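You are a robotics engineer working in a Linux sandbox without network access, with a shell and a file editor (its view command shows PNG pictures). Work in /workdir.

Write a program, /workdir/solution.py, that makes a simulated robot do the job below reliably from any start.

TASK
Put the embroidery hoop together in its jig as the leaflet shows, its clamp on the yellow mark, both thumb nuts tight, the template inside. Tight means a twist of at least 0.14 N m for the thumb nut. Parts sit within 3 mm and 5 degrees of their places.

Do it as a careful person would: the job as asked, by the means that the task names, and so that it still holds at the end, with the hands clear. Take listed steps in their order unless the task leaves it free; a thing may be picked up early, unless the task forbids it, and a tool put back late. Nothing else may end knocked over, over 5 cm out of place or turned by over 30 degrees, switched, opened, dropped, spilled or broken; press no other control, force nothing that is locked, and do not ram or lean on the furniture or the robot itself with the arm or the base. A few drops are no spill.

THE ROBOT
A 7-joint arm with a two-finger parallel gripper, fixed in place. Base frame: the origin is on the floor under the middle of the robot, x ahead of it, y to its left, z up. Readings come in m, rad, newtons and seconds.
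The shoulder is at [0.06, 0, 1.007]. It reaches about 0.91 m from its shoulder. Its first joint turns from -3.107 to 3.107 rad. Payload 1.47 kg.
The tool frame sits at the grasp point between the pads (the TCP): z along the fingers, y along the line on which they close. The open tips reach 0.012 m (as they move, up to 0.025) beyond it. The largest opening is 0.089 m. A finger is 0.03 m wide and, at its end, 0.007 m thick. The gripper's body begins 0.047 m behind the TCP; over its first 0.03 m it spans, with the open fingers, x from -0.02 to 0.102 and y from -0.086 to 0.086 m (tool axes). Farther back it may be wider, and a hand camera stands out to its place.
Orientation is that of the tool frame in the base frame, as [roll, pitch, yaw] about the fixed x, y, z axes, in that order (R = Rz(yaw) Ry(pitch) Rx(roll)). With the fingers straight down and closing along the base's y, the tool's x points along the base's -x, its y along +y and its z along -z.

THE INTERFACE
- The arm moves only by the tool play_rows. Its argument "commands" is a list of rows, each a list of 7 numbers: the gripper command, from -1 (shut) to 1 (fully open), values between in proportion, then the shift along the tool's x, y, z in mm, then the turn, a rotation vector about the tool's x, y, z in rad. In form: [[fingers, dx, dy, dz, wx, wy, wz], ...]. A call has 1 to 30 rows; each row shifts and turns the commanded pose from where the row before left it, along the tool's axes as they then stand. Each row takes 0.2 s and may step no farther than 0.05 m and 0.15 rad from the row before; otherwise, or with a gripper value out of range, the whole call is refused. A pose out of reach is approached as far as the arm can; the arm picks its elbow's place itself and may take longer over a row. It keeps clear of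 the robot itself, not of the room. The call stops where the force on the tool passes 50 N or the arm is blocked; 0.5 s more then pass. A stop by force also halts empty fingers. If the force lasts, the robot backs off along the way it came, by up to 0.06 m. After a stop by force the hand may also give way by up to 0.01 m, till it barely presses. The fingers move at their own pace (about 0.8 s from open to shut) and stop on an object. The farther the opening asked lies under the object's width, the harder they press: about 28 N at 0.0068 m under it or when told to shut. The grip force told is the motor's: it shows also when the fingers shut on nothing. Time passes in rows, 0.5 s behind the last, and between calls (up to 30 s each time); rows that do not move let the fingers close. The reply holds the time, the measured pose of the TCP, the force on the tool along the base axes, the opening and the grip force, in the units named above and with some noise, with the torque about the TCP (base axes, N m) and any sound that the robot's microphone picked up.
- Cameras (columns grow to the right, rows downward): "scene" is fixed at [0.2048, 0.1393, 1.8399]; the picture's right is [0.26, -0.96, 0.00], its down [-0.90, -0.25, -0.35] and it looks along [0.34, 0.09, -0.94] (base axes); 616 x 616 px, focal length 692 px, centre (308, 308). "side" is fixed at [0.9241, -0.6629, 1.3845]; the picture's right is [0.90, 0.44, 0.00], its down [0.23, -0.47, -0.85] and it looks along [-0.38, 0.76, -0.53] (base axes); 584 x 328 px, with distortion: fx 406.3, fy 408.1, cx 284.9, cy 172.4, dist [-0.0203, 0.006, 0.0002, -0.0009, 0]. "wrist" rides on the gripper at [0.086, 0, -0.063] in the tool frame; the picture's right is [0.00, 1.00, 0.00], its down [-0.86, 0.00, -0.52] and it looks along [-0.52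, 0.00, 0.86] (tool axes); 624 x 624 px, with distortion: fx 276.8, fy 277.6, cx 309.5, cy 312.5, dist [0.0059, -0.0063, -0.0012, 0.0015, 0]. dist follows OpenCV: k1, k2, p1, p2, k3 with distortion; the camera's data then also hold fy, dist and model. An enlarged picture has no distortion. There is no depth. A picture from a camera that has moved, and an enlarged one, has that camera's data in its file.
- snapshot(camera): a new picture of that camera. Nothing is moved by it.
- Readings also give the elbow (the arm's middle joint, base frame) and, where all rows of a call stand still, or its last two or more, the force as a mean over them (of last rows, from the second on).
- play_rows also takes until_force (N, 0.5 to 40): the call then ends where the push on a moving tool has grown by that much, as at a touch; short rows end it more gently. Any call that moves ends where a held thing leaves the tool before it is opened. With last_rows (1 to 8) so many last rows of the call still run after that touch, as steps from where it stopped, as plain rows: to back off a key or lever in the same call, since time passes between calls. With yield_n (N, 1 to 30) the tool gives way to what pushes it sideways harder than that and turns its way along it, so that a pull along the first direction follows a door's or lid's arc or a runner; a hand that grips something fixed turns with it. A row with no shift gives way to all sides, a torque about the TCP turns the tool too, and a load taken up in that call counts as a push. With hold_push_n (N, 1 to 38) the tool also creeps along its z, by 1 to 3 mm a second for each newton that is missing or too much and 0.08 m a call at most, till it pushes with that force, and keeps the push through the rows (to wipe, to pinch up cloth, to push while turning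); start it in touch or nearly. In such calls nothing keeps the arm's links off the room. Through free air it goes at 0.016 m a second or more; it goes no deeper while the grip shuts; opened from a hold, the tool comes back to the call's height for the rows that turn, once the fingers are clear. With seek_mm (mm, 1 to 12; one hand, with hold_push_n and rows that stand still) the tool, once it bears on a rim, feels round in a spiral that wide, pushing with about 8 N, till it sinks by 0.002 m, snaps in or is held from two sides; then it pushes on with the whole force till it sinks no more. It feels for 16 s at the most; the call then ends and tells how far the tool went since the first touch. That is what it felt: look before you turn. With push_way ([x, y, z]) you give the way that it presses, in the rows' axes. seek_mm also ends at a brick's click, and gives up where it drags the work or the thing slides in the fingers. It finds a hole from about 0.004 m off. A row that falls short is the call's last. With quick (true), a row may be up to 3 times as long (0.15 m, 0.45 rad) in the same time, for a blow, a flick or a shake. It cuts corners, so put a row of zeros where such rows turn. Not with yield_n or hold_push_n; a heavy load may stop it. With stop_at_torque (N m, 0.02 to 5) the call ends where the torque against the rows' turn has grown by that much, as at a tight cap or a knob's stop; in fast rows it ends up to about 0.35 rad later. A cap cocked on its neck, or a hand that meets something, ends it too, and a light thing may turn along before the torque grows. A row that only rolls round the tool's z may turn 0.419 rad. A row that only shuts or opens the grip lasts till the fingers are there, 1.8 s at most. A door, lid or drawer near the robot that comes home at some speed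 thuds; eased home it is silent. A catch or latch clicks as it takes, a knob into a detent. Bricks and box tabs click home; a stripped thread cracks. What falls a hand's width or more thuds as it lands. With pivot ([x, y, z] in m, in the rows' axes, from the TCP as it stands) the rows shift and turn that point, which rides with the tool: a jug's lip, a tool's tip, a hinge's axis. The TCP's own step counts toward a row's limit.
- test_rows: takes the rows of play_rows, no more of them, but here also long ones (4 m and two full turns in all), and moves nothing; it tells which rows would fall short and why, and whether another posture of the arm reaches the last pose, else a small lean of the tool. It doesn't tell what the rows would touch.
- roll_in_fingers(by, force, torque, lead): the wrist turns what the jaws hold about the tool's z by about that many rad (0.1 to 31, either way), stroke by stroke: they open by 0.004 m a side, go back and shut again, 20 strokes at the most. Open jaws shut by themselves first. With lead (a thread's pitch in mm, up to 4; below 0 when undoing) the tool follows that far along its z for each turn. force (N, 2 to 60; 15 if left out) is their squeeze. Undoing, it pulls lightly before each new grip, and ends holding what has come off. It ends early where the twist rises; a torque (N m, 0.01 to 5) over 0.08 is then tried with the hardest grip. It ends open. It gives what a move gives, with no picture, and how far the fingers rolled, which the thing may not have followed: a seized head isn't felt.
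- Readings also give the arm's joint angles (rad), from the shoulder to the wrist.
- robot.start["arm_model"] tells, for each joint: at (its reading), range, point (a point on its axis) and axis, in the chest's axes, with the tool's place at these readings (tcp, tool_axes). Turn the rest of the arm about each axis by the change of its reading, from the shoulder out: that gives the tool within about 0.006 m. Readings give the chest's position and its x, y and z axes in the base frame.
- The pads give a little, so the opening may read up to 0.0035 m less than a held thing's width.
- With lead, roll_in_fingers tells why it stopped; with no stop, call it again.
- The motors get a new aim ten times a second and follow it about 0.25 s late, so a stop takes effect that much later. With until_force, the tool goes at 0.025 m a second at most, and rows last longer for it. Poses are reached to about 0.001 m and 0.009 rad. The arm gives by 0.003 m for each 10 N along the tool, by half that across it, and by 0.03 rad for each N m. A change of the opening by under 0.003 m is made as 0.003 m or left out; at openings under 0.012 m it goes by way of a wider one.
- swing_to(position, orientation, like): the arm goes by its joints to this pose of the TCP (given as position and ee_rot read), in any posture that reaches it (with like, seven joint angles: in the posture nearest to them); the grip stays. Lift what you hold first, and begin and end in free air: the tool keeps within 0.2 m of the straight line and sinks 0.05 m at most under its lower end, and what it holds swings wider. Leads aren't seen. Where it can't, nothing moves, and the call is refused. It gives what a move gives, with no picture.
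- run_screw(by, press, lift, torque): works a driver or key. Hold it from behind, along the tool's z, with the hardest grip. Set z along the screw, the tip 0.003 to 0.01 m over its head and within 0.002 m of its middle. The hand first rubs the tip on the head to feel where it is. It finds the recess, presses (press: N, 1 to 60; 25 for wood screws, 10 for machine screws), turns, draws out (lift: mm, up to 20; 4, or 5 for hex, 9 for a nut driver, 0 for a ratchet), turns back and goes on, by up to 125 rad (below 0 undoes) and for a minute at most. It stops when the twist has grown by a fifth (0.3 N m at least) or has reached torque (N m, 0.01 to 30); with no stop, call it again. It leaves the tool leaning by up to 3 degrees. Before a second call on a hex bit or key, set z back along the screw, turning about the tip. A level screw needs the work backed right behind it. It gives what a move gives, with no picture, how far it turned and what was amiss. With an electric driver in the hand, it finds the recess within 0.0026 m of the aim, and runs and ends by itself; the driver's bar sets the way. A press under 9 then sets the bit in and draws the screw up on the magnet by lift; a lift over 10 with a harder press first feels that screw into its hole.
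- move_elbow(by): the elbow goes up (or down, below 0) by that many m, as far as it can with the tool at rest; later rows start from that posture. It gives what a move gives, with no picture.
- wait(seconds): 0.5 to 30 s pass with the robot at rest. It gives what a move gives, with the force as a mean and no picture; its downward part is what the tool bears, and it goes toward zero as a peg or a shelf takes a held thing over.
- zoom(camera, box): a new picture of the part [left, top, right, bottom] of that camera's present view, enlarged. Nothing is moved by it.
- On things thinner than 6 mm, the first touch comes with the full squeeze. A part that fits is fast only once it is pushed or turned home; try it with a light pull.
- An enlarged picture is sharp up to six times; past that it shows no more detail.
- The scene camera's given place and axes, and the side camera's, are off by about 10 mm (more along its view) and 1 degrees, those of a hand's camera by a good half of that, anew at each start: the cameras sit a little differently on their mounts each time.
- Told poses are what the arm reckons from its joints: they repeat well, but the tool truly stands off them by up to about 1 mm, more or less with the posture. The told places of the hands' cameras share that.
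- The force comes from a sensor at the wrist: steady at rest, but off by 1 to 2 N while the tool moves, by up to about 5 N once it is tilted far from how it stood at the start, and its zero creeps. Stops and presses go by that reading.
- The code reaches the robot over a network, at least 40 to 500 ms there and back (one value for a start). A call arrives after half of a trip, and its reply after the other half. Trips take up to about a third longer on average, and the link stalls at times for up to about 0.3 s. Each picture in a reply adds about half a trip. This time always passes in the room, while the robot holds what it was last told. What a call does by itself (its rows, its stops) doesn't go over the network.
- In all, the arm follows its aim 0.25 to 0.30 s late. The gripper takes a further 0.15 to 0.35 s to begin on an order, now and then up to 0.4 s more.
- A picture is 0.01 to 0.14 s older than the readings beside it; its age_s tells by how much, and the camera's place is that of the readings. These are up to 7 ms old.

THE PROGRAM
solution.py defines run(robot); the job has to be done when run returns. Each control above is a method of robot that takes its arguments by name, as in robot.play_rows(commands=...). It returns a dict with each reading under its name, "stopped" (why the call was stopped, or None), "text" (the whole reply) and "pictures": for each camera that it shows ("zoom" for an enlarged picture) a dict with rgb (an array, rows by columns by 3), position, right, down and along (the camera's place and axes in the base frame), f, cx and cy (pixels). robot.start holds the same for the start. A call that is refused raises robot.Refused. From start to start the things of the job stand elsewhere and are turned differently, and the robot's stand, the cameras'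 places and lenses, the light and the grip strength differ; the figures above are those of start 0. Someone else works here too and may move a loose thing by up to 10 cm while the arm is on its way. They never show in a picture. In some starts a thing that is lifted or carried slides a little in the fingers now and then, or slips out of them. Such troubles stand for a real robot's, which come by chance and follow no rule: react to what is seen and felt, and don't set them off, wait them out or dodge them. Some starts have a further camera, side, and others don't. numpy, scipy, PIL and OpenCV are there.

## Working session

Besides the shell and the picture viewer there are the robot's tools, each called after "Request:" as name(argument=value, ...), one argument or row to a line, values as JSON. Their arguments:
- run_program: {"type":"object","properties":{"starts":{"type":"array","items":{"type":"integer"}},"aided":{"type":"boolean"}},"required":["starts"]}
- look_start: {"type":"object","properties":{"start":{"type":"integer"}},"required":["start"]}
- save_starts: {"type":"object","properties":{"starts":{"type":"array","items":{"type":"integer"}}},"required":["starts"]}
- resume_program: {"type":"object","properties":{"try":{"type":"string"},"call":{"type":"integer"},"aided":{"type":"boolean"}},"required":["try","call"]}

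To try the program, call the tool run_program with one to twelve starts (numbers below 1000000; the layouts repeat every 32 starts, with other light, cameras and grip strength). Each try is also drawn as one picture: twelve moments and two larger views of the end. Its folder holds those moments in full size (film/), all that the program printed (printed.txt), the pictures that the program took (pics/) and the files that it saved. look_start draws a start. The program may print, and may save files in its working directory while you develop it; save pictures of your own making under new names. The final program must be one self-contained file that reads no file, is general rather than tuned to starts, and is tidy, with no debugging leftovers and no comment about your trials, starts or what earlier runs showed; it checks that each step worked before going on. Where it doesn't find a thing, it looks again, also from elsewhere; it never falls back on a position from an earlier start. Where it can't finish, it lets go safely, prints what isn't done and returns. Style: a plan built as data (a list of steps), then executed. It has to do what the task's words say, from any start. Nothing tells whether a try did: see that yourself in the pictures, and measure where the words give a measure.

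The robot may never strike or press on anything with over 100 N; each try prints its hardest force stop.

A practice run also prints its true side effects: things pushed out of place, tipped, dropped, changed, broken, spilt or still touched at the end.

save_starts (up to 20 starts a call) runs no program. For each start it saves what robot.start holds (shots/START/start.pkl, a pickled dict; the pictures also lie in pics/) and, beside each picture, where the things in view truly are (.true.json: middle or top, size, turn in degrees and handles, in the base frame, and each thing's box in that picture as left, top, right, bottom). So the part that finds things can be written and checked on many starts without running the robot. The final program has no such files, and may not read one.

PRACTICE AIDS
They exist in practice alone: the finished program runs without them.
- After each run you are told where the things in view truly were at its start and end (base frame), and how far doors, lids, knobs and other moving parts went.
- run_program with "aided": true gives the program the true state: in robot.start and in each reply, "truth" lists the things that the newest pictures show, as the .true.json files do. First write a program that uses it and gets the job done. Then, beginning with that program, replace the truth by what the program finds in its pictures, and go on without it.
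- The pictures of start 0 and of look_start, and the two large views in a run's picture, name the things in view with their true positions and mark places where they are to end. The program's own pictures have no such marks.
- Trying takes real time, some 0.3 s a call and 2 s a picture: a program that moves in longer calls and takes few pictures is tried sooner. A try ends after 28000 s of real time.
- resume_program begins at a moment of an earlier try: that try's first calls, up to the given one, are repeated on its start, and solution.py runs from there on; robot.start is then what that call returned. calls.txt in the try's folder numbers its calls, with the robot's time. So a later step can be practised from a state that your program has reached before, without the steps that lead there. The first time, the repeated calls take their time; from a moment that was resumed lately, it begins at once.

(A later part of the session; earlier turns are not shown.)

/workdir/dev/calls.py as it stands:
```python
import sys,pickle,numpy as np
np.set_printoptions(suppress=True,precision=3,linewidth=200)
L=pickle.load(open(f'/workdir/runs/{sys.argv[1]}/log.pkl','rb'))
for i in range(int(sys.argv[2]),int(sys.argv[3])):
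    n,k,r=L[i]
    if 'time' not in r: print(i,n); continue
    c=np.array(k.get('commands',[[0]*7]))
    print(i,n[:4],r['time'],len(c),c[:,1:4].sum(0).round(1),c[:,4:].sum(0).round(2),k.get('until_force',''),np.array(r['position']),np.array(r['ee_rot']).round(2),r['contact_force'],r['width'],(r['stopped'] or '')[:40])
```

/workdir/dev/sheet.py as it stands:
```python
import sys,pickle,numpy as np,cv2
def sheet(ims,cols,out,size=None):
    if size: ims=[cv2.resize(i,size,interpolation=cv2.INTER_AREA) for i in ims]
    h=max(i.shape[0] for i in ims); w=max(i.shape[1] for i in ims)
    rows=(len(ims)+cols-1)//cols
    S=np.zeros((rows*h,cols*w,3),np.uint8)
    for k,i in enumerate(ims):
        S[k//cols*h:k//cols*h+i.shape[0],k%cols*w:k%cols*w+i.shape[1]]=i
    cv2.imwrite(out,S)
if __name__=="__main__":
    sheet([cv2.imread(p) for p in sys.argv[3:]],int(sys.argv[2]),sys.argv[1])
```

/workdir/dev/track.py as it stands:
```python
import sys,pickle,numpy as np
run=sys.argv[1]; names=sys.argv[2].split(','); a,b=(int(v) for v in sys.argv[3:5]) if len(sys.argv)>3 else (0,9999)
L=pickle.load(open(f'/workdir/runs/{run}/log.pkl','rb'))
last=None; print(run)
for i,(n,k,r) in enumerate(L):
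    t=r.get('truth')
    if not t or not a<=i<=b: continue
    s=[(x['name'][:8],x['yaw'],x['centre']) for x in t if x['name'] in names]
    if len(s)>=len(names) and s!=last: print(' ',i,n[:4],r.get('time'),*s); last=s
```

Request:
run_program(
  starts=[65,67,68,70,72,73],
  aided=true,
)

```text
start 65: the program ran to its end; ended at 978 s after 401 calls; force stops 0; side effects: none; picture: runs/023_start65/film.png
truly, at the start (base frame, m): outer ring middle [0.288, 0.264, 0.751], turned 126.0 degrees; inner ring middle [0.835, 0.034, 0.761], turned -84.0 degrees; hoop arm middle [0.636, -0.064, 0.769], turned -45.0 degrees; hoop arm middle [0.68, -0.021, 0.769], turned -45.0 degrees; centring template middle [0.385, 0.506, 0.76], turned 121.0 degrees; thumb nut middle [0.557, -0.019, 0.754], turned 5.0 degrees; thumb nut middle [0.339, 0.37, 0.754], turned 117.0 degrees; purple banded cone middle [0.224, 0.474, 0.787], turned -105.0 degrees; orange banded cone middle [0.168, 0.419, 0.787], turned 115.0 degrees; order label middle [0.276, 0.594, 0.815], turned -45.0 degrees; teal banded cone middle [0.168, 0.529, 0.787], turned -175.0 degrees; pink banded cone middle [0.113, 0.474, 0.787], turned 45.0 degrees; label feeder middle [0.294, 0.612, 0.777], turned -45.0 degrees; hoop jig middle [0.61, 0.242, 0.763], turned -45.0 degrees
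truly, at the end (base frame, m): outer ring middle [0.607, 0.238, 0.767], turned -45.0 degrees; inner ring middle [0.612, 0.244, 0.777], turned -46.0 degrees; hoop arm middle [0.537, 0.32, 0.787], turned 134.0 degrees; hoop arm middle [0.686, 0.168, 0.787], turned -48.0 degrees; centring template middle [0.612, 0.244, 0.776], turned 180.0 degrees; thumb nut middle [0.664, 0.191, 0.79], turned -18.0 degrees; thumb nut middle [0.56, 0.297, 0.79], turned 51.0 degrees; hoop jig middle [0.61, 0.243, 0.763], turned -45.0 degrees; hoop board middle [0.633, 0.265, 0.743], turned -45.0 degrees
truly, parts that move: order carton right bottom flap turns from 90 (shut) to 0 (open) degrees: -0 at the start, -0 to -0 on the way, -0 at the end; order carton back wall turns from 90 (shut) to 0 (open) degrees: 178 at the start, 178 to 178 on the way, 178 at the end; order carton back top flap turns from 90 (shut) to 0 (open) degrees: 0 at the start, 0 to 0 on the way, 0 at the end; order carton right wall turns from 90 (shut) to 0 (open) degrees: 2 at the start, 2 to 2 on the way, 2 at the end
calls 402 cpu 73

start 67: the program ran to its end; ended at 2827 s after 1488 calls; force stops 0; side effects: hoop nut0 on the floor; picture: runs/023_start67/film.png
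truly, at the start (base frame, m): outer ring middle [0.326, 0.043, 0.751], turned 73.0 degrees; inner ring middle [0.631, -0.555, 0.761], turned 13.0 degrees; hoop arm middle [0.354, -0.445, 0.769], turned -90.0 degrees; hoop arm middle [0.416, -0.445, 0.769], turned -90.0 degrees; centring template middle [0.591, 0.085, 0.76], turned 73.0 degrees; thumb nut middle [0.303, -0.162, 0.754], turned 113.0 degrees; thumb nut middle [0.343, -0.296, 0.754], turned -25.0 degrees; orange banded cone middle [0.365, 0.227, 0.787], turned 70.0 degrees; purple banded cone middle [0.443, 0.227, 0.787], turned -150.0 degrees; pink banded cone middle [0.365, 0.305, 0.787], turned 0.0 degrees; teal banded cone middle [0.443, 0.305, 0.787], turned 140.0 degrees; order label middle [0.565, 0.275, 0.815], turned -90.0 degrees; label feeder middle [0.591, 0.275, 0.777], turned -90.0 degrees
truly, at the end (base frame, m): outer ring middle [0.547, -0.209, 0.767], turned -91.0 degrees; inner ring middle [0.392, -0.225, 0.761], turned 103.0 degrees; hoop arm middle [0.366, -0.12, 0.77], turned 106.0 degrees; hoop arm middle [0.415, -0.329, 0.771], turned -80.0 degrees; centring template middle [0.591, 0.085, 0.76], turned 73.0 degrees; thumb nut middle [0.108, -0.119, 0.008], turned 106.0 degrees; thumb nut middle [0.409, -0.297, 0.777], turned -55.0 degrees; hoop jig middle [0.553, -0.21, 0.763], turned -90.0 degrees; hoop board middle [0.585, -0.21, 0.743], turned -90.0 degrees; leaflet middle [0.784, -0.21, 0.879], turned -90.0 degrees; arm rest middle [0.385, -0.445, 0.753], turned -90.0 degrees
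truly, parts that move: order carton right bottom flap turns from 90 (shut) to 0 (open) degrees: -0 at the start, -0 to -0 on the way, -0 at the end
Not done: the right arm on its ear
Not done: the right thumb nut, tight
Not done: the left thumb nut, tight
Not done: the template inside the hoop
calls 1489 cpu 1062

start 68: the program ran to its end; ended at 945 s after 412 calls; force stops 0; side effects: none; picture: runs/023_start68/film.png
truly, at the start (base frame, m): outer ring middle [0.331, 0.368, 0.751], turned 56.0 degrees; inner ring middle [0.884, 0.071, 0.761], turned -31.0 degrees; hoop arm middle [0.671, -0.029, 0.769], turned -45.0 degrees; hoop arm middle [0.715, 0.015, 0.769], turned -45.0 degrees; centring template middle [0.47, 0.554, 0.76], turned -124.0 degrees; thumb nut middle [0.446, 0.237, 0.754], turned 67.0 degrees; thumb nut middle [0.478, 0.393, 0.754], turned 95.0 degrees; arm rest middle [0.693, -0.007, 0.753], turned -45.0 degrees; hoop jig middle [0.646, 0.278, 0.763], turned -45.0 degrees
truly, at the end (base frame, m): outer ring middle [0.642, 0.274, 0.767], turned -45.0 degrees; inner ring middle [0.648, 0.279, 0.777], turned -45.0 degrees; hoop arm middle [0.572, 0.354, 0.787], turned 137.0 degrees; hoop arm middle [0.724, 0.203, 0.787], turned -42.0 degrees; centring template middle [0.648, 0.279, 0.776], turned -94.0 degrees; thumb nut middle [0.7, 0.226, 0.79], turned -4.0 degrees; thumb nut middle [0.596, 0.331, 0.79], turned 25.0 degrees; hoop jig middle [0.646, 0.278, 0.763], turned -45.0 degrees; hoop board middle [0.668, 0.3, 0.743], turned -45.0 degrees
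truly, parts that move: order carton right wall turns from 90 (shut) to 0 (open) degrees: 2 at the start, 2 to 2 on the way, 2 at the end
calls 413 cpu 71

start 70: the program ran to its end; ended at 850 s after 371 calls; force stops 0; side effects: none; picture: runs/023_start70/film.png
truly, at the start (base frame, m): outer ring middle [0.338, 0.053, 0.751], turned 140.0 degrees; inner ring middle [0.62, -0.46, 0.761], turned 2.0 degrees; hoop arm middle [0.354, -0.395, 0.769], turned -90.0 degrees; hoop arm middle [0.416, -0.395, 0.769], turned -90.0 degrees; centring template middle [0.544, 0.086, 0.76], turned 10.0 degrees; thumb nut middle [0.43, -0.12, 0.754], turned -5.0 degrees; thumb nut middle [0.286, -0.131, 0.754], turned -77.0 degrees; purple banded cone middle [0.443, 0.277, 0.787], turned -150.0 degrees; orange banded cone middle [0.365, 0.277, 0.787], turned 70.0 degrees; order label middle [0.565, 0.325, 0.815], turned -90.0 degrees; teal banded cone middle [0.443, 0.355, 0.787], turned 140.0 degrees; hoop jig middle [0.553, -0.16, 0.763], turned -90.0 degrees; label feeder middle [0.591, 0.325, 0.777], turned -90.0 degrees; pink banded cone middle [0.365, 0.355, 0.787], turned 0.0 degrees; hoop board middle [0.585, -0.16, 0.743], turned -90.0 degrees
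truly, at the end (base frame, m): outer ring middle [0.548, -0.16, 0.767], turned -90.0 degrees; inner ring middle [0.555, -0.161, 0.777], turned 90.0 degrees; hoop arm middle [0.556, -0.055, 0.787], turned 91.0 degrees; hoop arm middle [0.555, -0.268, 0.787], turned -89.0 degrees; centring template middle [0.555, -0.162, 0.776], turned -21.0 degrees; thumb nut middle [0.555, -0.235, 0.79], turned -66.0 degrees; thumb nut middle [0.556, -0.087, 0.79], turned -115.0 degrees; hoop jig middle [0.553, -0.16, 0.763], turned -90.0 degrees; hoop board middle [0.585, -0.16, 0.743], turned -90.0 degrees; leaflet middle [0.784, -0.16, 0.879], turned -90.0 degrees; arm rest middle [0.385, -0.395, 0.753], turned -90.0 degrees
truly, parts that move: order carton right bottom flap turns from 90 (shut) to 0 (open) degrees: -0 at the start, -0 to -0 on the way, -0 at the end
calls 372 cpu 58

start 72: the program ran to its end; ended at 795 s after 367 calls; force stops 0; side effects: none; picture: runs/023_start72/film.png
truly, at the start (base frame, m): outer ring middle [0.256, 0.449, 0.751], turned 58.0 degrees; inner ring middle [0.799, 0.136, 0.761], turned -76.0 degrees; hoop arm middle [0.6, 0.042, 0.769], turned -45.0 degrees; hoop arm middle [0.644, 0.086, 0.769], turned -45.0 degrees; centring template middle [0.428, 0.562, 0.76], turned 45.0 degrees; thumb nut middle [0.363, 0.352, 0.754], turned -7.0 degrees; thumb nut middle [0.356, 0.244, 0.754], turned -168.0 degrees; arm rest middle [0.622, 0.064, 0.753], turned -45.0 degrees; hoop jig middle [0.575, 0.349, 0.763], turned -45.0 degrees
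truly, at the end (base frame, m): outer ring middle [0.571, 0.345, 0.767], turned -45.0 degrees; inner ring middle [0.576, 0.35, 0.777], turned -45.0 degrees; hoop arm middle [0.501, 0.426, 0.787], turned 135.0 degrees; hoop arm middle [0.651, 0.274, 0.787], turned -44.0 degrees; centring template middle [0.576, 0.35, 0.776], turned 15.0 degrees; thumb nut middle [0.628, 0.297, 0.79], turned -77.0 degrees; thumb nut middle [0.524, 0.403, 0.79], turned 123.0 degrees; hoop jig middle [0.575, 0.349, 0.763], turned -45.0 degrees; hoop board middle [0.598, 0.371, 0.743], turned -45.0 degrees; arm rest middle [0.622, 0.064, 0.753], turned -45.0 degrees
calls 368 cpu 59

start 73: the program ran to its end; ended at 976 s after 392 calls; force stops 0; side effects: none; picture: runs/023_start73/film.png
truly, at the start (base frame, m): outer ring middle [0.359, 0.285, 0.751], turned -146.0 degrees; inner ring middle [0.849, 0.113, 0.761], turned 45.0 degrees; hoop arm middle [0.671, -0.029, 0.769], turned -45.0 degrees; hoop arm middle [0.715, 0.015, 0.769], turned -45.0 degrees; centring template middle [0.436, 0.544, 0.76], turned 40.0 degrees; thumb nut middle [0.776, -0.077, 0.754], turned 54.0 degrees; thumb nut middle [0.505, 0.024, 0.751], turned 84.0 degrees; orange banded cone middle [0.204, 0.454, 0.787], turned 115.0 degrees; purple banded cone middle [0.259, 0.509, 0.787], turned -105.0 degrees; pink banded cone middle [0.149, 0.509, 0.787], turned 45.0 degrees; teal banded cone middle [0.204, 0.564, 0.787], turned -175.0 degrees; hoop jig middle [0.646, 0.278, 0.763], turned -45.0 degrees; order label middle [0.311, 0.629, 0.815], turned -45.0 degrees; hoop board middle [0.668, 0.3, 0.743], turned -45.0 degrees
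truly, at the end (base frame, m): outer ring middle [0.642, 0.274, 0.767], turned -45.0 degrees; inner ring middle [0.647, 0.279, 0.777], turned 135.0 degrees; hoop arm middle [0.57, 0.353, 0.787], turned 139.0 degrees; hoop arm middle [0.722, 0.203, 0.787], turned -44.0 degrees; centring template middle [0.647, 0.278, 0.776], turned 100.0 degrees; thumb nut middle [0.594, 0.331, 0.79], turned 48.0 degrees; thumb nut middle [0.699, 0.226, 0.79], turned 15.0 degrees; hoop jig middle [0.646, 0.278, 0.763], turned -45.0 degrees; hoop board middle [0.668, 0.3, 0.743], turned -45.0 degrees
truly, parts that move: order carton right bottom flap turns from 90 (shut) to 0 (open) degrees: -0 at the start, -0 to -0 on the way, -0 at the end; order carton back bottom flap turns from 90 (shut) to 0 (open) degrees: 0 at the start, 0 to 0 on the way, 0 at the end; order carton back top flap turns from 90 (shut) to 0 (open) degrees: 0 at the start, 0 to 0 on the way, 0 at the end; order carton right wall turns from 90 (shut) to 0 (open) degrees: 2 at the start, 2 to 2 on the way, 2 at the end
calls 393 cpu 70
```

```bash
cd /workdir; wc -l runs/023_start67/log.txt; sed -n 1,150p runs/023_start67/log.txt | cut -c1-210
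```

```text
434 runs/023_start67/log.txt
jig [ 0.5546 -0.2107  0.7623] -90.03 mount [ 87.2   1.8 -65.9] [0.86, 0.88, 0.88, 0.87, 0.89, 0.88]
== the outer ring in the jig, its clamp on the yellow mark 35.6
survey template 0.99 [-295.0 35.0 -16.0 | 0.0 0.0 0.0]
survey hoop arm 0.99 [267.5 -202.5 -1.2 | 0.0 0.0 180.0]
survey hoop arm 0.99 [202.5 -140.0 -1.2 | 0.0 0.0 0.0]
survey thumb nut 0.97 [-47.5 -250.0 -16.0 | 0.0 0.0 0.0]
survey thumb nut 0.95 [85.0 -210.0 -16.0 | 0.0 0.0 0.0]
survey outer ring 0.91 [-255.0 -235.0 -16.0 | 0.0 0.0 165.0]
survey inner ring 0.83 [345.0 75.0 -16.0 | 0.0 0.0 105.0]
choose outer ring 2.03 [0.0 -70.6 26.4 | 180.0 0.0 0.0] rolls -1.23 1.11
measure outer ring 0.88 [-255.3 -235.8 -15.8 | -0.1 0.1 163.4] [0.88, 0.88] #34 err 1 tilt 0/0 ov1
measure outer ring 0.82 [-255.6 -235.7 -15.5 | -0.2 0.3 163.3] [0.82, 0.81] #39 err 1 tilt 0/0 ov2
shut outer ring 0.0241 27.9 [0.3, 0.3, 0.0] [-0.3 0.1 -0.4 | -0.2 0.2 -0.1]
grip outer ring [0.93] change [-0.1 0.1 -0.0 | 0.1 -0.2 -0.0] w 0.0241 ov3
grip outer ring [0.88, 0.9, 0.89] change [-0.1 0.0 -0.1 | -0.0 0.2 -0.1] w 0.0241 ov4
jig again 0.92 [-0.2 0.3 -0.1 | -0.0 -0.1 0.0] ov5
above [0.3 -0.2 13.2 | -0.2 -0.2 -0.0]
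lowered [0.4 -0.1 -0.0 | -0.0 0.0 0.0] True [-0.1, 0.2, 0.9] [0.03, -0.09, 0.01]
jig again 0.92 [-0.1 0.1 -0.0 | -0.0 -0.1 0.0] ov6
check outer ring 0.88 [0.2 -0.0 0.1 | -0.0 0.0 0.4] middle off [ 0.3 -0. ] ov7
== the inner ring in the outer ring 116.5
choose inner ring 2.72 [-15.5 -53.4 33.6 | -28.3 -160.5 -4.3] rolls -0.63 -1.64
measure inner ring 0.89 [344.7 75.9 -15.9 | 0.0 -0.1 -77.3] [0.89, 0.9] #77 err 1 tilt 0/0 ov8
measure inner ring 0.92 [344.7 76.2 -15.7 | 0.0 -0.2 -77.2] [0.92, 0.92] #82 err 1 tilt 0/0 ov9
shut inner ring 0.0086 27.7 [0.6, 0.7, 0.5] [0.6 -0.0 -0.7 | -0.1 0.2 -0.3]
grip inner ring [0.35, 0.91] change [-2.7 1.2 0.7 | 1.1 0.2 2.7] w 0.0086 ov10
grip inner ring [0.94] change [0.1 0.0 -0.1 | 0.0 -0.1 -0.1] w 0.0086 ov11
base 0.97 [0.4 0.0 0.0 | 0.0 -0.0 0.2] ov12
above [0.2 -0.3 14.8 | 0.1 0.1 0.1]
lowered [0.2 -0.8 6.6 | 0.1 0.1 0.1] False [-0.3, 0.2, -0.9] [-0.03, -0.01, -0.02]
base 0.83 [0.5 -0.7 0.0 | 0.0 -0.0 0.1] ov13
check inner ring 0.93 [0.1 0.7 0.0 | 0.0 -0.0 -0.4] middle off [ 0.6 -0.1] ov14
== the right arm on its ear 167.5
choose hoop arm 1.98 [41.0 0.0 16.7 | 180.0 0.0 0.0] rolls 0.66 1.0
measure hoop arm 0.99 [201.5 -139.2 -1.2 | -0.0 -0.0 0.0] [0.99, 0.96] #116 err 1 tilt 0/0 ov15
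measure hoop arm 0.99 [201.4 -139.0 -1.2 | -0.0 -0.0 0.0] [0.99, 0.93] #121 err 1 tilt 0/0 ov16
shut hoop arm 0.0317 27.8 [0.2, 0.4, -0.3] [-0.1 -0.5 0.2 | 0.1 0.1 0.1]
grip hoop arm [0.96] change [-0.1 0.7 -0.0 | 0.1 0.0 -0.1] w 0.0317 ov17
grip hoop arm [0.96] change [0.1 -0.0 0.1 | -0.0 -0.0 0.0] w 0.0317 ov18
base 0.69 [0.7 0.0 0.0 | -0.0 -0.0 -0.4] ov19
above [0.3 0.2 15.0 | -0.1 -0.0 -0.1]
lowered [0.5 0.3 -0.1 | -0.1 -0.0 -0.1] False [-0.2, 0.3, 2.2] [-0.09, -0.01, -0.01]
base 0.59 [0.7 0.5 -0.0 | -0.0 -0.0 0.0] ov20
check hoop arm 0.96 [0.3 -0.5 -0.0 | -0.0 -0.0 -0.6] middle off [ 1.1 -0.4] ov21
== the left arm on its ear 215.0
choose hoop arm 1.27 [41.0 0.0 16.7 | 0.0 180.0 0.0] rolls 0.59 1.38
measure hoop arm 1.0 [201.6 -201.0 -1.2 | -0.0 -0.0 -0.0] [1.0, 0.96] #153 err 1 tilt 0/0 ov22
choose hoop arm 2.35 [41.0 0.0 16.7 | 180.0 0.0 0.0] rolls 0.58 -1.76
measure hoop arm 0.99 [201.5 -201.1 -1.3 | -0.0 -0.0 -0.0] [0.99, 0.95] #158 err 1 tilt 0/0 ov23
measure hoop arm 0.99 [201.4 -200.9 -1.3 | -0.0 -0.0 -0.0] [0.99, 0.94] #163 err 0 tilt 0/0 ov24
shut hoop arm 0.0317 27.6 [0.0, 0.4, 0.2] [-0.3 -0.1 0.0 | 0.0 0.2 0.1]
grip hoop arm [0.96] change [-0.0 0.2 -0.2 | 0.0 -0.1 -0.1] w 0.0317 ov25
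grip hoop arm [1.0] change [0.1 0.1 0.1 | 0.2 -0.0 -0.1] w 0.0317 ov26
base 0.44 [2.0 -0.2 0.0 | 0.0 -0.0 -0.1] ov27
above [0.3 0.2 14.8 | -0.3 -0.0 0.2]
lowered [0.1 -1.0 7.2 | -0.3 0.1 0.2] True [-0.3, 0.2, 1.3] [-0.12, 0.03, -0.01]
lowered [1.3 -0.6 -0.1 | -0.2 -0.2 0.2] False [-0.6, 1.4, 4.0] [0.06, 0.01, -0.01]
base 0.41 [1.5 -1.4 0.0 | -0.0 -0.0 -1.4] ov28
check hoop arm 0.97 [0.9 0.3 0.1 | 0.0 0.0 1.5] middle off [-0.6 -0. ] ov29
== the right thumb nut, tight 263.5
choose thumb nut 0.27 [0.0 0.0 27.0 | 173.9 46.6 0.0] rolls 0.24 0.55
measure thumb nut 0.98 [85.7 -211.8 -16.0 | 0.0 -0.0 -0.0] [0.98, 0.98] #193 err 1 tilt 0/0 ov30
measure thumb nut 0.98 [85.8 -211.9 -16.0 | 0.0 -0.0 -0.0] [0.98, 0.98] #198 err 1 tilt 0/0 ov31
shut thumb nut 0.0212 28.2 [0.5, 0.2, -0.7] [-0.1 0.0 0.0 | 0.1 0.2 -0.2]
grip thumb nut [0.99] change [-0.1 -0.0 0.7 | -0.0 0.0 -0.0] w 0.0212 ov32
grip thumb nut [1.0] change [0.0 0.0 0.1 | -0.1 0.1 -0.0] w 0.0212 ov33
base 0.22 [-1.9 -2.0 0.0 | -0.0 -0.0 -1.5] ov34
above [0.2 0.3 13.0 | -0.2 -0.3 -0.3]
lowered [0.5 0.3 10.2 | -0.2 -0.4 -0.3] True [0.4, 0.6, -0.1] [-0.14, 0.01, -0.03]
lowered [0.5 0.6 10.0 | -0.1 0.1 -0.3] True [-0.1, 0.9, -0.1] [-0.18, 0.0, -0.02]
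grip thumb nut [0.98] change [0.5 0.3 0.3 | 2.3 -4.3 -0.1] w 0.0209 ov35
base 0.09 [3.2 -4.7 0.0 | 0.0 0.0 -2.4] ov36
!! Trouble: the thumb nut sits askew in the fingers
place 0.33 -0.08 [80.0 -150.0 -16.0 | 0.0 0.0 0.0] [-0.712   0.321   0.      2.2425  0.0518  0.6527  0.2896]
measure thumb nut 0.78 [91.2 -146.9 18.5 | 7.9 0.2 0.3] [0.58, 0.78, 0.78] #239 err 1 tilt 8/8 ov37
== the right thumb nut, tight 330.8
choose thumb nut 0.24 [0.0 0.0 27.0 | 155.9 90.0 0.0] rolls -0.2 0.55
measure thumb nut 0.75 [91.4 -146.8 18.5 | 7.9 0.2 0.3] [0.75, 0.76, 0.76] #244 err 1 tilt 8/8 ov38
measure thumb nut 0.78 [91.2 -146.7 18.5 | 7.9 0.2 0.3] [0.78, 0.78, 0.78] #249 err 1 tilt 8/8 ov39
shut thumb nut 0.0216 28.2 [0.2, 0.8, 0.0] [-0.0 0.6 0.1 | -0.2 0.1 0.0]
grip thumb nut [0.56, 0.98] change [1.3 0.6 -1.0 | 11.2 -8.4 -0.8] w 0.0212 ov40
grip thumb nut [0.97] change [0.2 0.5 -0.1 | 5.9 -2.2 -0.1] w 0.0209 ov41
base 0.07 [-2.6 -3.2 -0.0 | -0.0 -0.0 -3.5] ov42
!! Trouble: the thumb nut sits askew in the fingers
place 0.33 -0.35 [80.3 -149.8 -15.3 | 1.9 -2.0 -30.0] [-0.7479  0.4536  0.      2.001   0.1186  0.9743  0.2286]
measure thumb nut 0.77 [81.0 -149.1 8.6 | -1.7 0.9 -31.9] [0.45, 0.77, 0.76] #283 err 1 tilt 2/2 ov43
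== the right thumb nut, tight 406.2
choose thumb nut 0.24 [0.0 0.0 27.0 | 127.3 127.3 0.0] rolls -0.14 0.55
measure thumb nut 0.75 [81.1 -149.1 8.6 | -1.7 0.9 -31.9] [0.75, 0.75, 0.74] #288 err 1 tilt 2/2 ov44
measure thumb nut 0.79 [80.9 -148.5 8.6 | -1.7 0.9 -31.9] [0.79, 0.79, 0.79] #293 err 1 tilt 2/2 ov45
shut thumb nut 0.0216 28.2 [-0.1, 1.0, -0.2] [0.2 0.1 -0.3 | 0.1 0.0 -0.1]
grip thumb nut [0.43, 0.96] change [0.1 0.5 -0.7 | 13.8 -0.5 -0.1] w 0.0209 ov46
grip thumb nut [0.98] change [-0.0 0.2 -0.2 | 6.2 0.4 0.0] w 0.0209 ov47
base 0.06 [-0.3 -3.3 0.0 | 0.0 0.0 -3.8] ov48
!! Trouble: the thumb nut sits askew in the fingers
place 0.33 -0.35 [80.3 -149.8 -15.5 | 2.5 -1.4 -60.0] [-0.7458  0.4586  0.      1.9934  0.1106  0.9785  0.2221]
measure thumb nut 0.74 [81.3 -149.0 8.2 | -1.7 0.2 -59.1] [0.5, 0.52, 0.74] #322 err 1 tilt 2/2 ov49
measure thumb nut 0.75 [81.3 -149.0 8.2 | -1.6 0.4 -55.5] [0.5, 0.48, 0.75] #323 err 1 tilt 2/2 ov50
measure thumb nut 0.74 [81.3 -149.0 8.2 | -1.6 0.3 -60.3] [0.51, 0.5, 0.74] #324 err 1 tilt 2/2 ov51
measure thumb nut 0.74 [81.3 -149.0 8.2 | -1.6 0.3 -58.9] [0.58, 0.74, 0.75] #325 err 1 tilt 2/2 ov52
== the right thumb nut, tight 481.9
choose thumb nut 0.24 [0.0 0.0 27.0 | 90.0 155.9 0.0] rolls -0.26 0.55
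measure thumb nut 0.75 [81.0 -149.0 8.2 | -1.6 0.4 -55.5] [0.75, 0.75, 0.75] #330 err 1 tilt 2/2 ov53
measure thumb nut 0.78 [81.1 -149.0 8.3 | -1.6 0.4 -55.5] [0.78, 0.78, 0.76] #335 err 0 tilt 2/2 ov54
shut thumb nut 0.0212 28.0 [0.0, 0.6, -0.2] [0.4 -0.4 -0.5 | -0.1 -0.1 -0.1]
grip thumb nut [0.4, 0.96] change [-0.7 0.8 -0.5 | 12.7 6.1 0.7] w 0.0209 ov55
grip thumb nut [0.99] change [-0.5 0.6 0.0 | 5.3 3.7 0.2] w 0.0209 ov56
base 0.04 [-1.3 -2.8 -0.0 | 0.0 -0.0 -2.8] ov57
!! Trouble: the thumb nut sits askew in the fingers
place 0.33 -0.36 [80.4 -149.8 -15.1 | 3.6 -1.0 -90.0] [-0.7459  0.4554  0.      1.9976  0.1126  0.9771  0.2247]
measure thumb nut 0.77 [81.7 -148.7 9.0 | -0.2 -0.0 -93.5] [0.41, 0.77, 0.76] #364 err 1 tilt 0/0 ov58
== the right thumb nut, tight 584.4
choose thumb nut 0.23 [0.0 0.0 27.0 | 46.6 173.9 0.0] rolls -0.12 0.55
measure thumb nut 0.73 [81.7 -148.6 9.0 | -0.2 -0.0 -93.5] [0.73, 0.76, 0.76] #369 err 0 tilt 0/0 ov59
measure thumb nut 0.78 [81.6 -148.4 9.0 | -0.2 -0.0 -93.5] [0.78, 0.77, 0.77] #374 err 0 tilt 0/0 ov60
shut thumb nut 0.0216 28.2 [-0.3, 0.9, -0.3] [-0.2 -0.1 0.4 | -0.0 -0.1 -0.3]
grip thumb nut [0.46, 0.97] change [-0.5 0.4 -0.9 | 7.7 10.9 0.7] w 0.0212 ov61
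grip thumb nut [0.99] change [-0.7 0.3 0.0 | 2.6 5.8 0.1] w 0.0209 ov62
base 0.04 [-1.3 -3.4 0.0 | -0.0 -0.0 -3.5] ov63
!! Trouble: the thumb nut sits askew in the fingers
place 0.33 -0.35 [80.3 -149.8 -15.3 | 3.2 0.0 -120.0] [-0.7461  0.4556  0.      1.9997  0.1142  0.9746  0.2172]
measure thumb nut 0.77 [81.0 -149.6 8.9 | -0.1 -0.0 -119.7] [0.45, 0.51, 0.77] #405 err 1 tilt 0/0 ov64
== the right thumb nut, tight 659.3
choose thumb nut 0.24 [0.0 0.0 27.0 | 0.0 180.0 0.0] rolls -0.18 0.55
measure thumb nut 0.78 [80.8 -149.3 8.9 | -0.1 -0.0 -119.7] [0.78, 0.77, 0.77] #410 err 1 tilt 0/0 ov65
measure thumb nut 0.79 [80.9 -149.2 8.9 | -0.1 -0.0 -119.7] [0.79, 0.79, 0.79] #415 err 1 tilt 0/0 ov66
shut thumb nut 0.0216 28.0 [0.3, 1.2, -0.1] [0.2 0.1 -0.5 | 0.1 -0.1 -0.1]
grip thumb nut [0.43, 0.95] change [-0.6 -0.0 -1.0 | 0.2 14.3 0.0] w 0.0209 ov67
grip thumb nut [0.98] change [-1.0 0.0 0.1 | -0.3 6.5 -0.0] w 0.0209 ov68
base 0.04 [-3.4 -2.0 -0.0 | -0.0 -0.0 -2.8] ov69
!! Trouble: the thumb nut sits askew in the fingers
place 0.33 -0.37 [80.5 -149.7 -15.3 | 5.0 1.3 -149.9] [-0.7435  0.4569  0.      1.9942  0.1056  0.9804  0.2307]
   <432 play_rows> time: 715.6 / contact_force: [-0.2, 0.8, -3.2] / moment: [-0.21, -0.16, 0.0] / width: 0.0209 / heard: thud
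measure thumb nut 0.76 [81.1 -148.6 8.4 | 0.0 0.1 -149.3] [0.46, 0.44, 0.76] #444 err 1 tilt 0/0 ov70
== the right thumb nut, tight 736.0
choose thumb nut 0.24 [0.0 0.0 27.0 | 46.6 -173.9 -0.0] rolls -0.19 0.55
measure thumb nut 0.73 [81.2 -149.0 8.5 | 0.0 0.1 -149.3] [0.73, 0.71, 0.72] #449 err 1 tilt 0/0 ov71
measure thumb nut 0.77 [80.7 -148.8 8.5 | 0.0 0.1 -149.3] [0.77, 0.77, 0.77] #454 err 0 tilt 0/0 ov72
shut thumb nut 0.0216 28.2 [0.1, 0.9, 0.8] [-0.4 -0.4 0.6 | -0.1 0.0 -0.2]
grip thumb nut [0.52, 0.95] change [-0.5 -0.7 -0.8 | -6.5 11.3 -0.7] w 0.0209 ov73
grip thumb nut [0.98] change [-0.9 -0.5 0.2 | -3.3 5.5 -0.2] w 0.0209 ov74
base 0.07 [-1.1 -2.8 -0.0 | 0.0 -0.0 -3.4] ov75
!! Trouble: the thumb nut sits askew in the fingers
place 0.33 -0.34 [80.3 -149.8 -15.4 | -3.1 -1.8 180.0] [-0.7428  0.4559  0.      2.0004  0.1067  0.975   0.2287]
measure thumb nut 0.76 [80.7 -149.4 8.4 | 0.1 -0.1 -176.8] [0.41, 0.76, 0.76] #484 err 1 tilt 0/0 ov76
== the right thumb nut, tight 810.7
choose thumb nut 0.24 [0.0 0.0 27.0 | 90.0 -155.9 -0.0] rolls -0.23 0.55
measure thumb nut 0.77 [80.5 -149.6 8.4 | 0.1 -0.1 -176.8] [0.77, 0.76, 0.77] #489 err 1 tilt 0/0 ov77
measure thumb nut 0.8 [80.6 -149.3 8.5 | 0.1 -0.1 -176.8] [0.8, 0.8, 0.8] #494 err 1 tilt 0/0 ov78
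shut thumb nut 0.0212 27.5 [-0.4, 0.9, 0.0] [-0.4 0.1 -0.2 | 0.0 0.4 -0.3]
```

View /workdir/runs/023_start67/film.png

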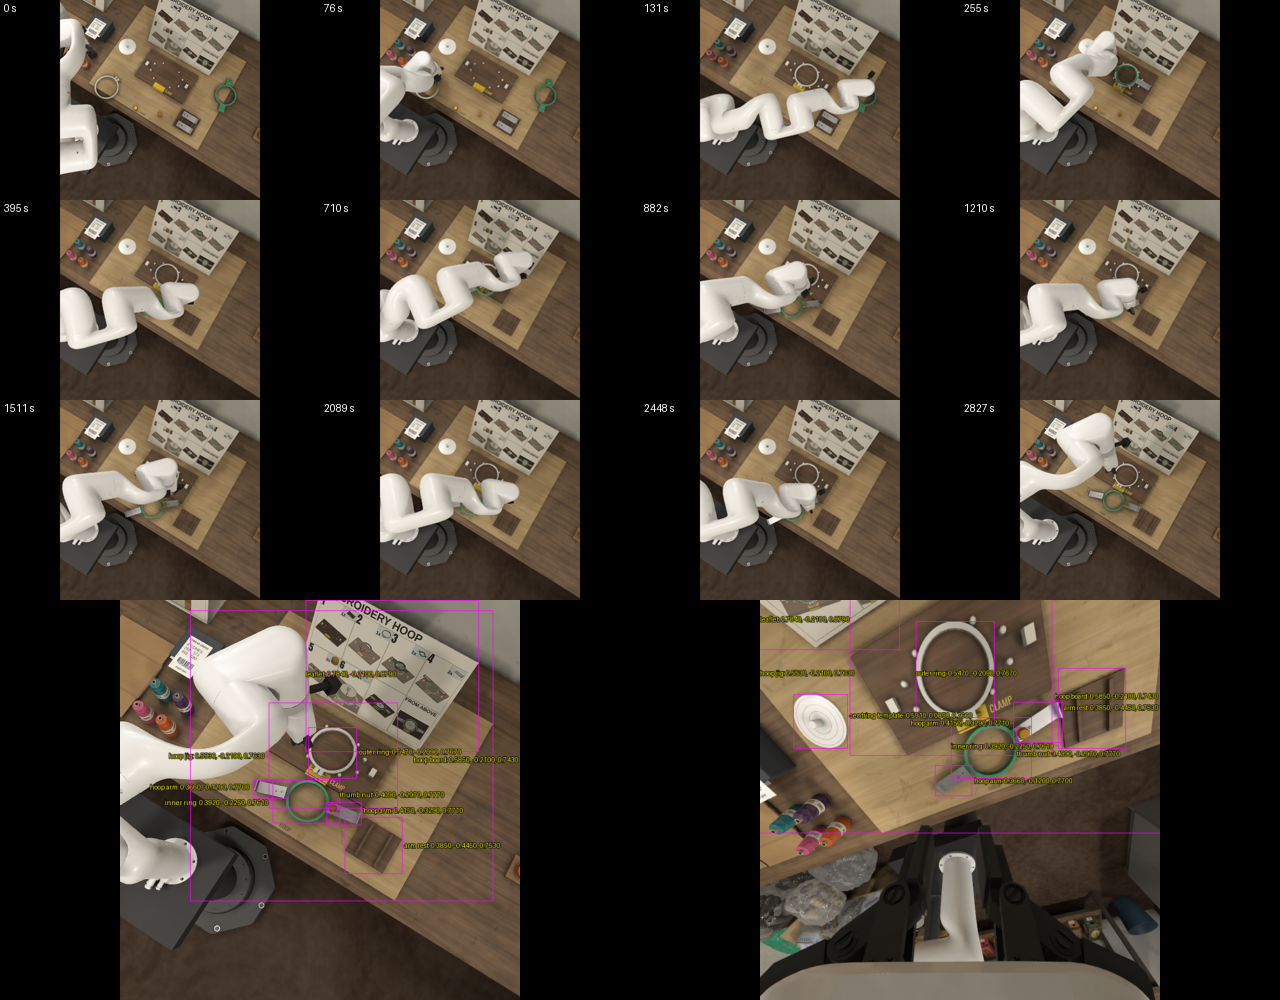

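```bash
cd /workdir; python dev/calls.py 023_start67 200 236 | cut -c1-220; for n in "inner ring" "thumb nut" "hoop arm"; do python dev/track.py 023_start67 "$n" 165 236 | cut -c1-200; done; python dev/sheet.py dev/s1.png 2 runs/023_start67/ov_028.jpg runs/023_start67/ov_029.jpg runs/023_start67/ov_033.jpg runs/023_start67/ov_034.jpg runs/023_start67/ov_035.jpg runs/023_start67/ov_036.jpg
```

```text
200 play 284.4 1 [-0.5  0.4 -0.7] [0. 0. 0.]  [ 0.343 -0.296  0.773] [-3.14 -0.   -1.04] [0.1, 0.3, -0.3] 0.036 
201 play 285.8 1 [0. 0. 0.] [0. 0. 0.]  [ 0.343 -0.296  0.773] [-3.14 -0.   -1.04] [0.6, 0.1, -0.6] 0.0212 
202 play 286.8 2 [0. 0. 0.] [0. 0. 0.]  [ 0.343 -0.296  0.773] [-3.14 -0.   -1.04] [0.5, 0.2, -0.7] 0.0212 
203 play 288.2 4 [  0.  -0. -12.] [0. 0. 0.]  [ 0.343 -0.297  0.785] [-3.14 -0.   -1.04] [-0.2, 0.8, -0.6] 0.0212 
204 play 289.8 5 [  0.  -0. -54.] [0. 0. 0.]  [ 0.342 -0.296  0.839] [-3.14 -0.   -1.04] [0.2, 0.6, -0.6] 0.0212 
205 wait 290.9 1 [0 0 0] [0 0 0]  [ 0.342 -0.296  0.839] [-3.14 -0.   -1.04] [0.2, 0.5, -0.9] 0.0212 
206 snapshot
207 zoom
208 play 293.6 9 [  93.6 -186.6    1. ] [0.   0.   0.02]  [ 0.551 -0.285  0.839] [-3.14 -0.01 -1.06] [0.3, 0.1, -0.9] 0.0212 
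209 wait 294.7 1 [0 0 0] [0 0 0]  [ 0.551 -0.286  0.839] [-3.14 -0.01 -1.06] [0.0, 0.2, -1.1] 0.0212 
210 snapshot
211 zoom
212 play 296.1 1 [-0.1  0.   0.1] [ 0.  0. -0.]  [ 0.551 -0.286  0.839] [-3.14 -0.01 -1.06] [0.1, -0.1, -0.9] 0.0212 
213 play 298.1 7 [-0.1  0.  17.3] [ 0.  0. -0.] 6 [ 0.551 -0.286  0.821] [-3.14 -0.01 -1.06] [0.4, 0.7, -0.3] 0.0212 
214 play 298.9 1 [0. 0. 0.] [0. 0. 0.]  [ 0.551 -0.286  0.821] [-3.14 -0.01 -1.06] [0.5, 0.8, -0.5] 0.0212 
215 play 299.7 1 [ 0.4 -0.1  0.1] [-0. -0.  0.]  [ 0.551 -0.286  0.821] [-3.14 -0.01 -1.06] [0.5, 1.0, -0.4] 0.0212 
216 play 300.5 1 [ 0.4 -0.1  0.1] [-0. -0.  0.]  [ 0.552 -0.286  0.822] [ 3.14 -0.01 -1.07] [0.5, 1.1, -0.3] 0.0212 
217 play 302.3 14 [-0.1  0.  14. ] [0. 0. 0.] 4 [ 0.552 -0.286  0.819] [ 3.14 -0.01 -1.07] [0.4, 0.6, -0.1] 0.0212 stopped in row 6: the force on the tool 
218 play 304.1 12 [-0.1  0.  11.7] [0. 0. 0.] 8 [ 0.552 -0.287  0.819] [-3.14 -0.   -1.07] [-0.1, 0.9, -0.1] 0.0212 stopped in row 6: the force on the tool 
219 play 305.5 4 [  0.1  -0.  -12. ] [0. 0. 0.]  [ 0.552 -0.286  0.83 ] [-3.14 -0.   -1.07] [0.5, 1.1, -3.2] 0.0209 
220 play 306.3 1 [ 0.  -0.  -7.8] [0. 0. 0.]  [ 0.552 -0.286  0.838] [-3.14 -0.   -1.07] [0.6, 0.7, -3.3] 0.0209 
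221 wait 307.4 1 [0 0 0] [0 0 0]  [ 0.552 -0.286  0.838] [-3.14 -0.   -1.07] [0.4, 0.9, -3.3] 0.0209 
222 snapshot
223 zoom
224 play 308.8 1 [0. 0. 0.] [0. 0. 0.]  [ 0.552 -0.286  0.838] [-3.14 -0.   -1.07] [0.3, 0.8, -3.2] 0.0209 
225 play 309.8 2 [0. 0. 0.] [0. 0. 0.]  [ 0.552 -0.286  0.838] [-3.14 -0.   -1.07] [0.3, 0.8, -3.1] 0.0209 
226 play 312.1 1 [ 0. -0. -1.] [0. 0. 0.]  [ 0.552 -0.286  0.84 ] [-3.14 -0.   -1.07] [0.0, 0.8, -3.0] 0.0209 
227 play 314.1 7 [-66.3 130.1   2.6] [ 0.   -0.09 -0.02]  [ 0.405 -0.291  0.838] [-3.14  0.08 -1.05] [-0.1, 0.5, -3.0] 0.0209 
228 play 316.0 16 [ 4.3  0.3 54.1] [ 0. -0. -0.] 4 [ 0.406 -0.292  0.826] [-3.13  0.08 -1.05] [0.4, 0.4, -3.2] 0.0209 stopped in row 6: the force on the tool 
229 play 317.1 1 [0. 0. 0.] [0. 0. 0.]  [ 0.406 -0.292  0.826] [-3.13  0.08 -1.05] [0.3, 0.8, -0.4] 0.0292 
230 play 318.8 5 [ -0.   0. -20.] [0. 0. 0.]  [ 0.407 -0.293  0.846] [-3.13  0.08 -1.05] [-0.1, 0.3, -0.7] 0.0292 
231 play 319.5 1 [0. 0. 0.] [0. 0. 0.]  [ 0.407 -0.293  0.846] [-3.13  0.08 -1.05] [-0.1, 0.7, -0.4] 0.0292 
232 play 321.1 1 [0. 0. 0.] [0. 0. 0.]  [ 0.407 -0.293  0.846] [-3.13  0.08 -1.05] [-0.1, 0.3, -0.7] 0.0889 
233 play 323.7 9 [ 28.7  21.5 -48.5] [ 0.08 -0.02  0.95]  [ 0.388 -0.329  0.892] [ 3.14  0.1  -2.  ] [0.4, 0.8, -0.7] 0.0889 
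234 wait 324.8 1 [0 0 0] [0 0 0]  [ 0.388 -0.329  0.892] [ 3.14  0.1  -2.  ] [0.4, 0.9, -0.7] 0.0889 
235 snapshot
023_start67
  165 play 234.8 ('inner ri', 90.0, [0.555, -0.211, 0.777])
  181 play 257.8 ('inner ri', 89.0, [0.554, -0.211, 0.779])
  213 play 298.1 ('inner ri', 89.0, [0.553, -0.211, 0.779])
  216 play 300.5 ('inner ri', 89.0, [0.553, -0.212, 0.779])
  217 play 302.3 ('inner ri', 89.0, [0.554, -0.213, 0.779])
  219 play 305.5 ('inner ri', 89.0, [0.555, -0.213, 0.789])
  220 play 306.3 ('inner ri', 89.0, [0.554, -0.213, 0.795])
  226 play 312.1 ('inner ri', 89.0, [0.554, -0.213, 0.796])
  227 play 314.1 ('inner ri', 90.0, [0.406, -0.221, 0.786])
  228 play 316.0 ('inner ri', 92.0, [0.405, -0.22, 0.777])
  229 play 317.1 ('inner ri', 97.0, [0.4, -0.228, 0.77])
  230 play 318.8 ('inner ri', 97.0, [0.401, -0.228, 0.769])
  231 play 319.5 ('inner ri', 97.0, [0.4, -0.229, 0.769])
  232 play 321.1 ('inner ri', 97.0, [0.4, -0.228, 0.769])
023_start67
  165 play 234.8 ('thumb nu', 113.0, [0.303, -0.162, 0.754]) ('thumb nu', -26.0, [0.343, -0.296, 0.754])
  201 play 285.8 ('thumb nu', 113.0, [0.303, -0.162, 0.754]) ('thumb nu', -25.0, [0.343, -0.296, 0.754])
  203 play 288.2 ('thumb nu', 113.0, [0.303, -0.162, 0.754]) ('thumb nu', -25.0, [0.343, -0.297, 0.766])
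  204 play 289.8 ('thumb nu', 113.0, [0.303, -0.162, 0.754]) ('thumb nu', -25.0, [0.343, -0.296, 0.821])
  205 wait 290.9 ('thumb nu', 113.0, [0.303, -0.162, 0.754]) ('thumb nu', -25.0, [0.343, -0.296, 0.82])
  208 play 293.6 ('thumb nu', 113.0, [0.303, -0.162, 0.754]) ('thumb nu', -26.0, [0.552, -0.285, 0.82])
  209 wait 294.7 ('thumb nu', 113.0, [0.303, -0.162, 0.754]) ('thumb nu', -26.0, [0.551, -0.285, 0.82])
  213 play 298.1 ('thumb nu', 113.0, [0.303, -0.162, 0.754]) ('thumb nu', -26.0, [0.551, -0.285, 0.803])
  216 play 300.5 ('thumb nu', 113.0, [0.303, -0.162, 0.754]) ('thumb nu', -27.0, [0.552, -0.286, 0.803])
  217 play 302.3 ('thumb nu', 113.0, [0.303, -0.162, 0.754]) ('thumb nu', -27.0, [0.552, -0.286, 0.8])
  219 play 305.5 ('thumb nu', 113.0, [0.303, -0.162, 0.754]) ('thumb nu', -27.0, [0.553, -0.286, 0.812])
  220 play 306.3 ('thumb nu', 113.0, [0.303, -0.162, 0.754]) ('thumb nu', -26.0, [0.552, -0.285, 0.82])
  226 play 312.1 ('thumb nu', 113.0, [0.303, -0.162, 0.754]) ('thumb nu', -26.0, [0.552, -0.285, 0.821])
  227 play 314.1 ('thumb nu', 113.0, [0.303, -0.162, 0.754]) ('thumb nu', -24.0, [0.405, -0.289, 0.82])
  228 play 316.0 ('thumb nu', 113.0, [0.303, -0.162, 0.754]) ('thumb nu', -24.0, [0.405, -0.29, 0.808])
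  229 play 317.1 ('thumb nu', 113.0, [0.303, -0.162, 0.754]) ('thumb nu', -19.0, [0.406, -0.3, 0.792])
  230 play 318.8 ('thumb nu', 113.0, [0.303, -0.162, 0.754]) ('thumb nu', -19.0, [0.407, -0.302, 0.789])
  231 play 319.5 ('thumb nu', 113.0, [0.303, -0.162, 0.754]) ('thumb nu', -19.0, [0.407, -0.303, 0.786])
  232 play 321.1 ('thumb nu', 113.0, [0.303, -0.162, 0.754]) ('thumb nu', -19.0, [0.407, -0.302, 0.788])
023_start67
  165 play 234.8 ('hoop arm', -90.0, [0.354, -0.445, 0.769]) ('hoop arm', -91.0, [0.554, -0.318, 0.787])
  167 play 237.2 ('hoop arm', -90.0, [0.354, -0.445, 0.781]) ('hoop arm', -91.0, [0.554, -0.318, 0.787])
  168 play 238.8 ('hoop arm', -90.0, [0.354, -0.445, 0.828]) ('hoop arm', -91.0, [0.554, -0.318, 0.787])
  169 wait 239.9 ('hoop arm', -90.0, [0.354, -0.445, 0.827]) ('hoop arm', -91.0, [0.554, -0.318, 0.787])
  172 play 245.8 ('hoop arm', 90.0, [0.556, -0.103, 0.828]) ('hoop arm', -91.0, [0.554, -0.318, 0.787])
  176 play 248.4 ('hoop arm', 90.0, [0.555, -0.105, 0.828]) ('hoop arm', -91.0, [0.554, -0.318, 0.787])
  177 play 250.8 ('hoop arm', 90.0, [0.555, -0.105, 0.802]) ('hoop arm', -91.0, [0.554, -0.318, 0.787])
  178 play 251.6 ('hoop arm', 90.0, [0.555, -0.105, 0.803]) ('hoop arm', -91.0, [0.554, -0.318, 0.787])
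  179 play 252.4 ('hoop arm', 90.0, [0.555, -0.105, 0.802]) ('hoop arm', -91.0, [0.554, -0.318, 0.787])
  180 play 255.2 ('hoop arm', 90.0, [0.556, -0.105, 0.795]) ('hoop arm', -91.0, [0.554, -0.319, 0.787])
  181 play 257.8 ('hoop arm', 90.0, [0.555, -0.104, 0.788]) ('hoop arm', -90.0, [0.552, -0.319, 0.792])
  182 play 259.4 ('hoop arm', 90.0, [0.555, -0.104, 0.787]) ('hoop arm', -90.0, [0.552, -0.319, 0.792])
  217 play 302.3 ('hoop arm', 91.0, [0.555, -0.106, 0.788]) ('hoop arm', -90.0, [0.552, -0.32, 0.793])
  219 play 305.5 ('hoop arm', 90.0, [0.556, -0.105, 0.794]) ('hoop arm', -90.0, [0.553, -0.32, 0.805])
  220 play 306.3 ('hoop arm', 90.0, [0.555, -0.105, 0.795]) ('hoop arm', -90.0, [0.552, -0.32, 0.814])
  226 play 312.1 ('hoop arm', 90.0, [0.555, -0.105, 0.796]) ('hoop arm', -90.0, [0.552, -0.32, 0.815])
  227 play 314.1 ('hoop arm', 87.0, [0.405, -0.113, 0.772]) ('hoop arm', -87.0, [0.406, -0.324, 0.819])
  228 play 316.0 ('hoop arm', 89.0, [0.402, -0.112, 0.768]) ('hoop arm', -86.0, [0.407, -0.324, 0.805])
  229 play 317.1 ('hoop arm', 94.0, [0.386, -0.12, 0.772]) ('hoop arm', -84.0, [0.411, -0.334, 0.785])
  230 play 318.8 ('hoop arm', 94.0, [0.386, -0.121, 0.776]) ('hoop arm', -83.0, [0.411, -0.335, 0.781])
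  231 play 319.5 ('hoop arm', 95.0, [0.385, -0.122, 0.781]) ('hoop arm', -83.0, [0.412, -0.336, 0.776])
  232 play 321.1 ('hoop arm', 94.0, [0.385, -0.121, 0.776]) ('hoop arm', -83.0, [0.411, -0.335, 0.78])
```

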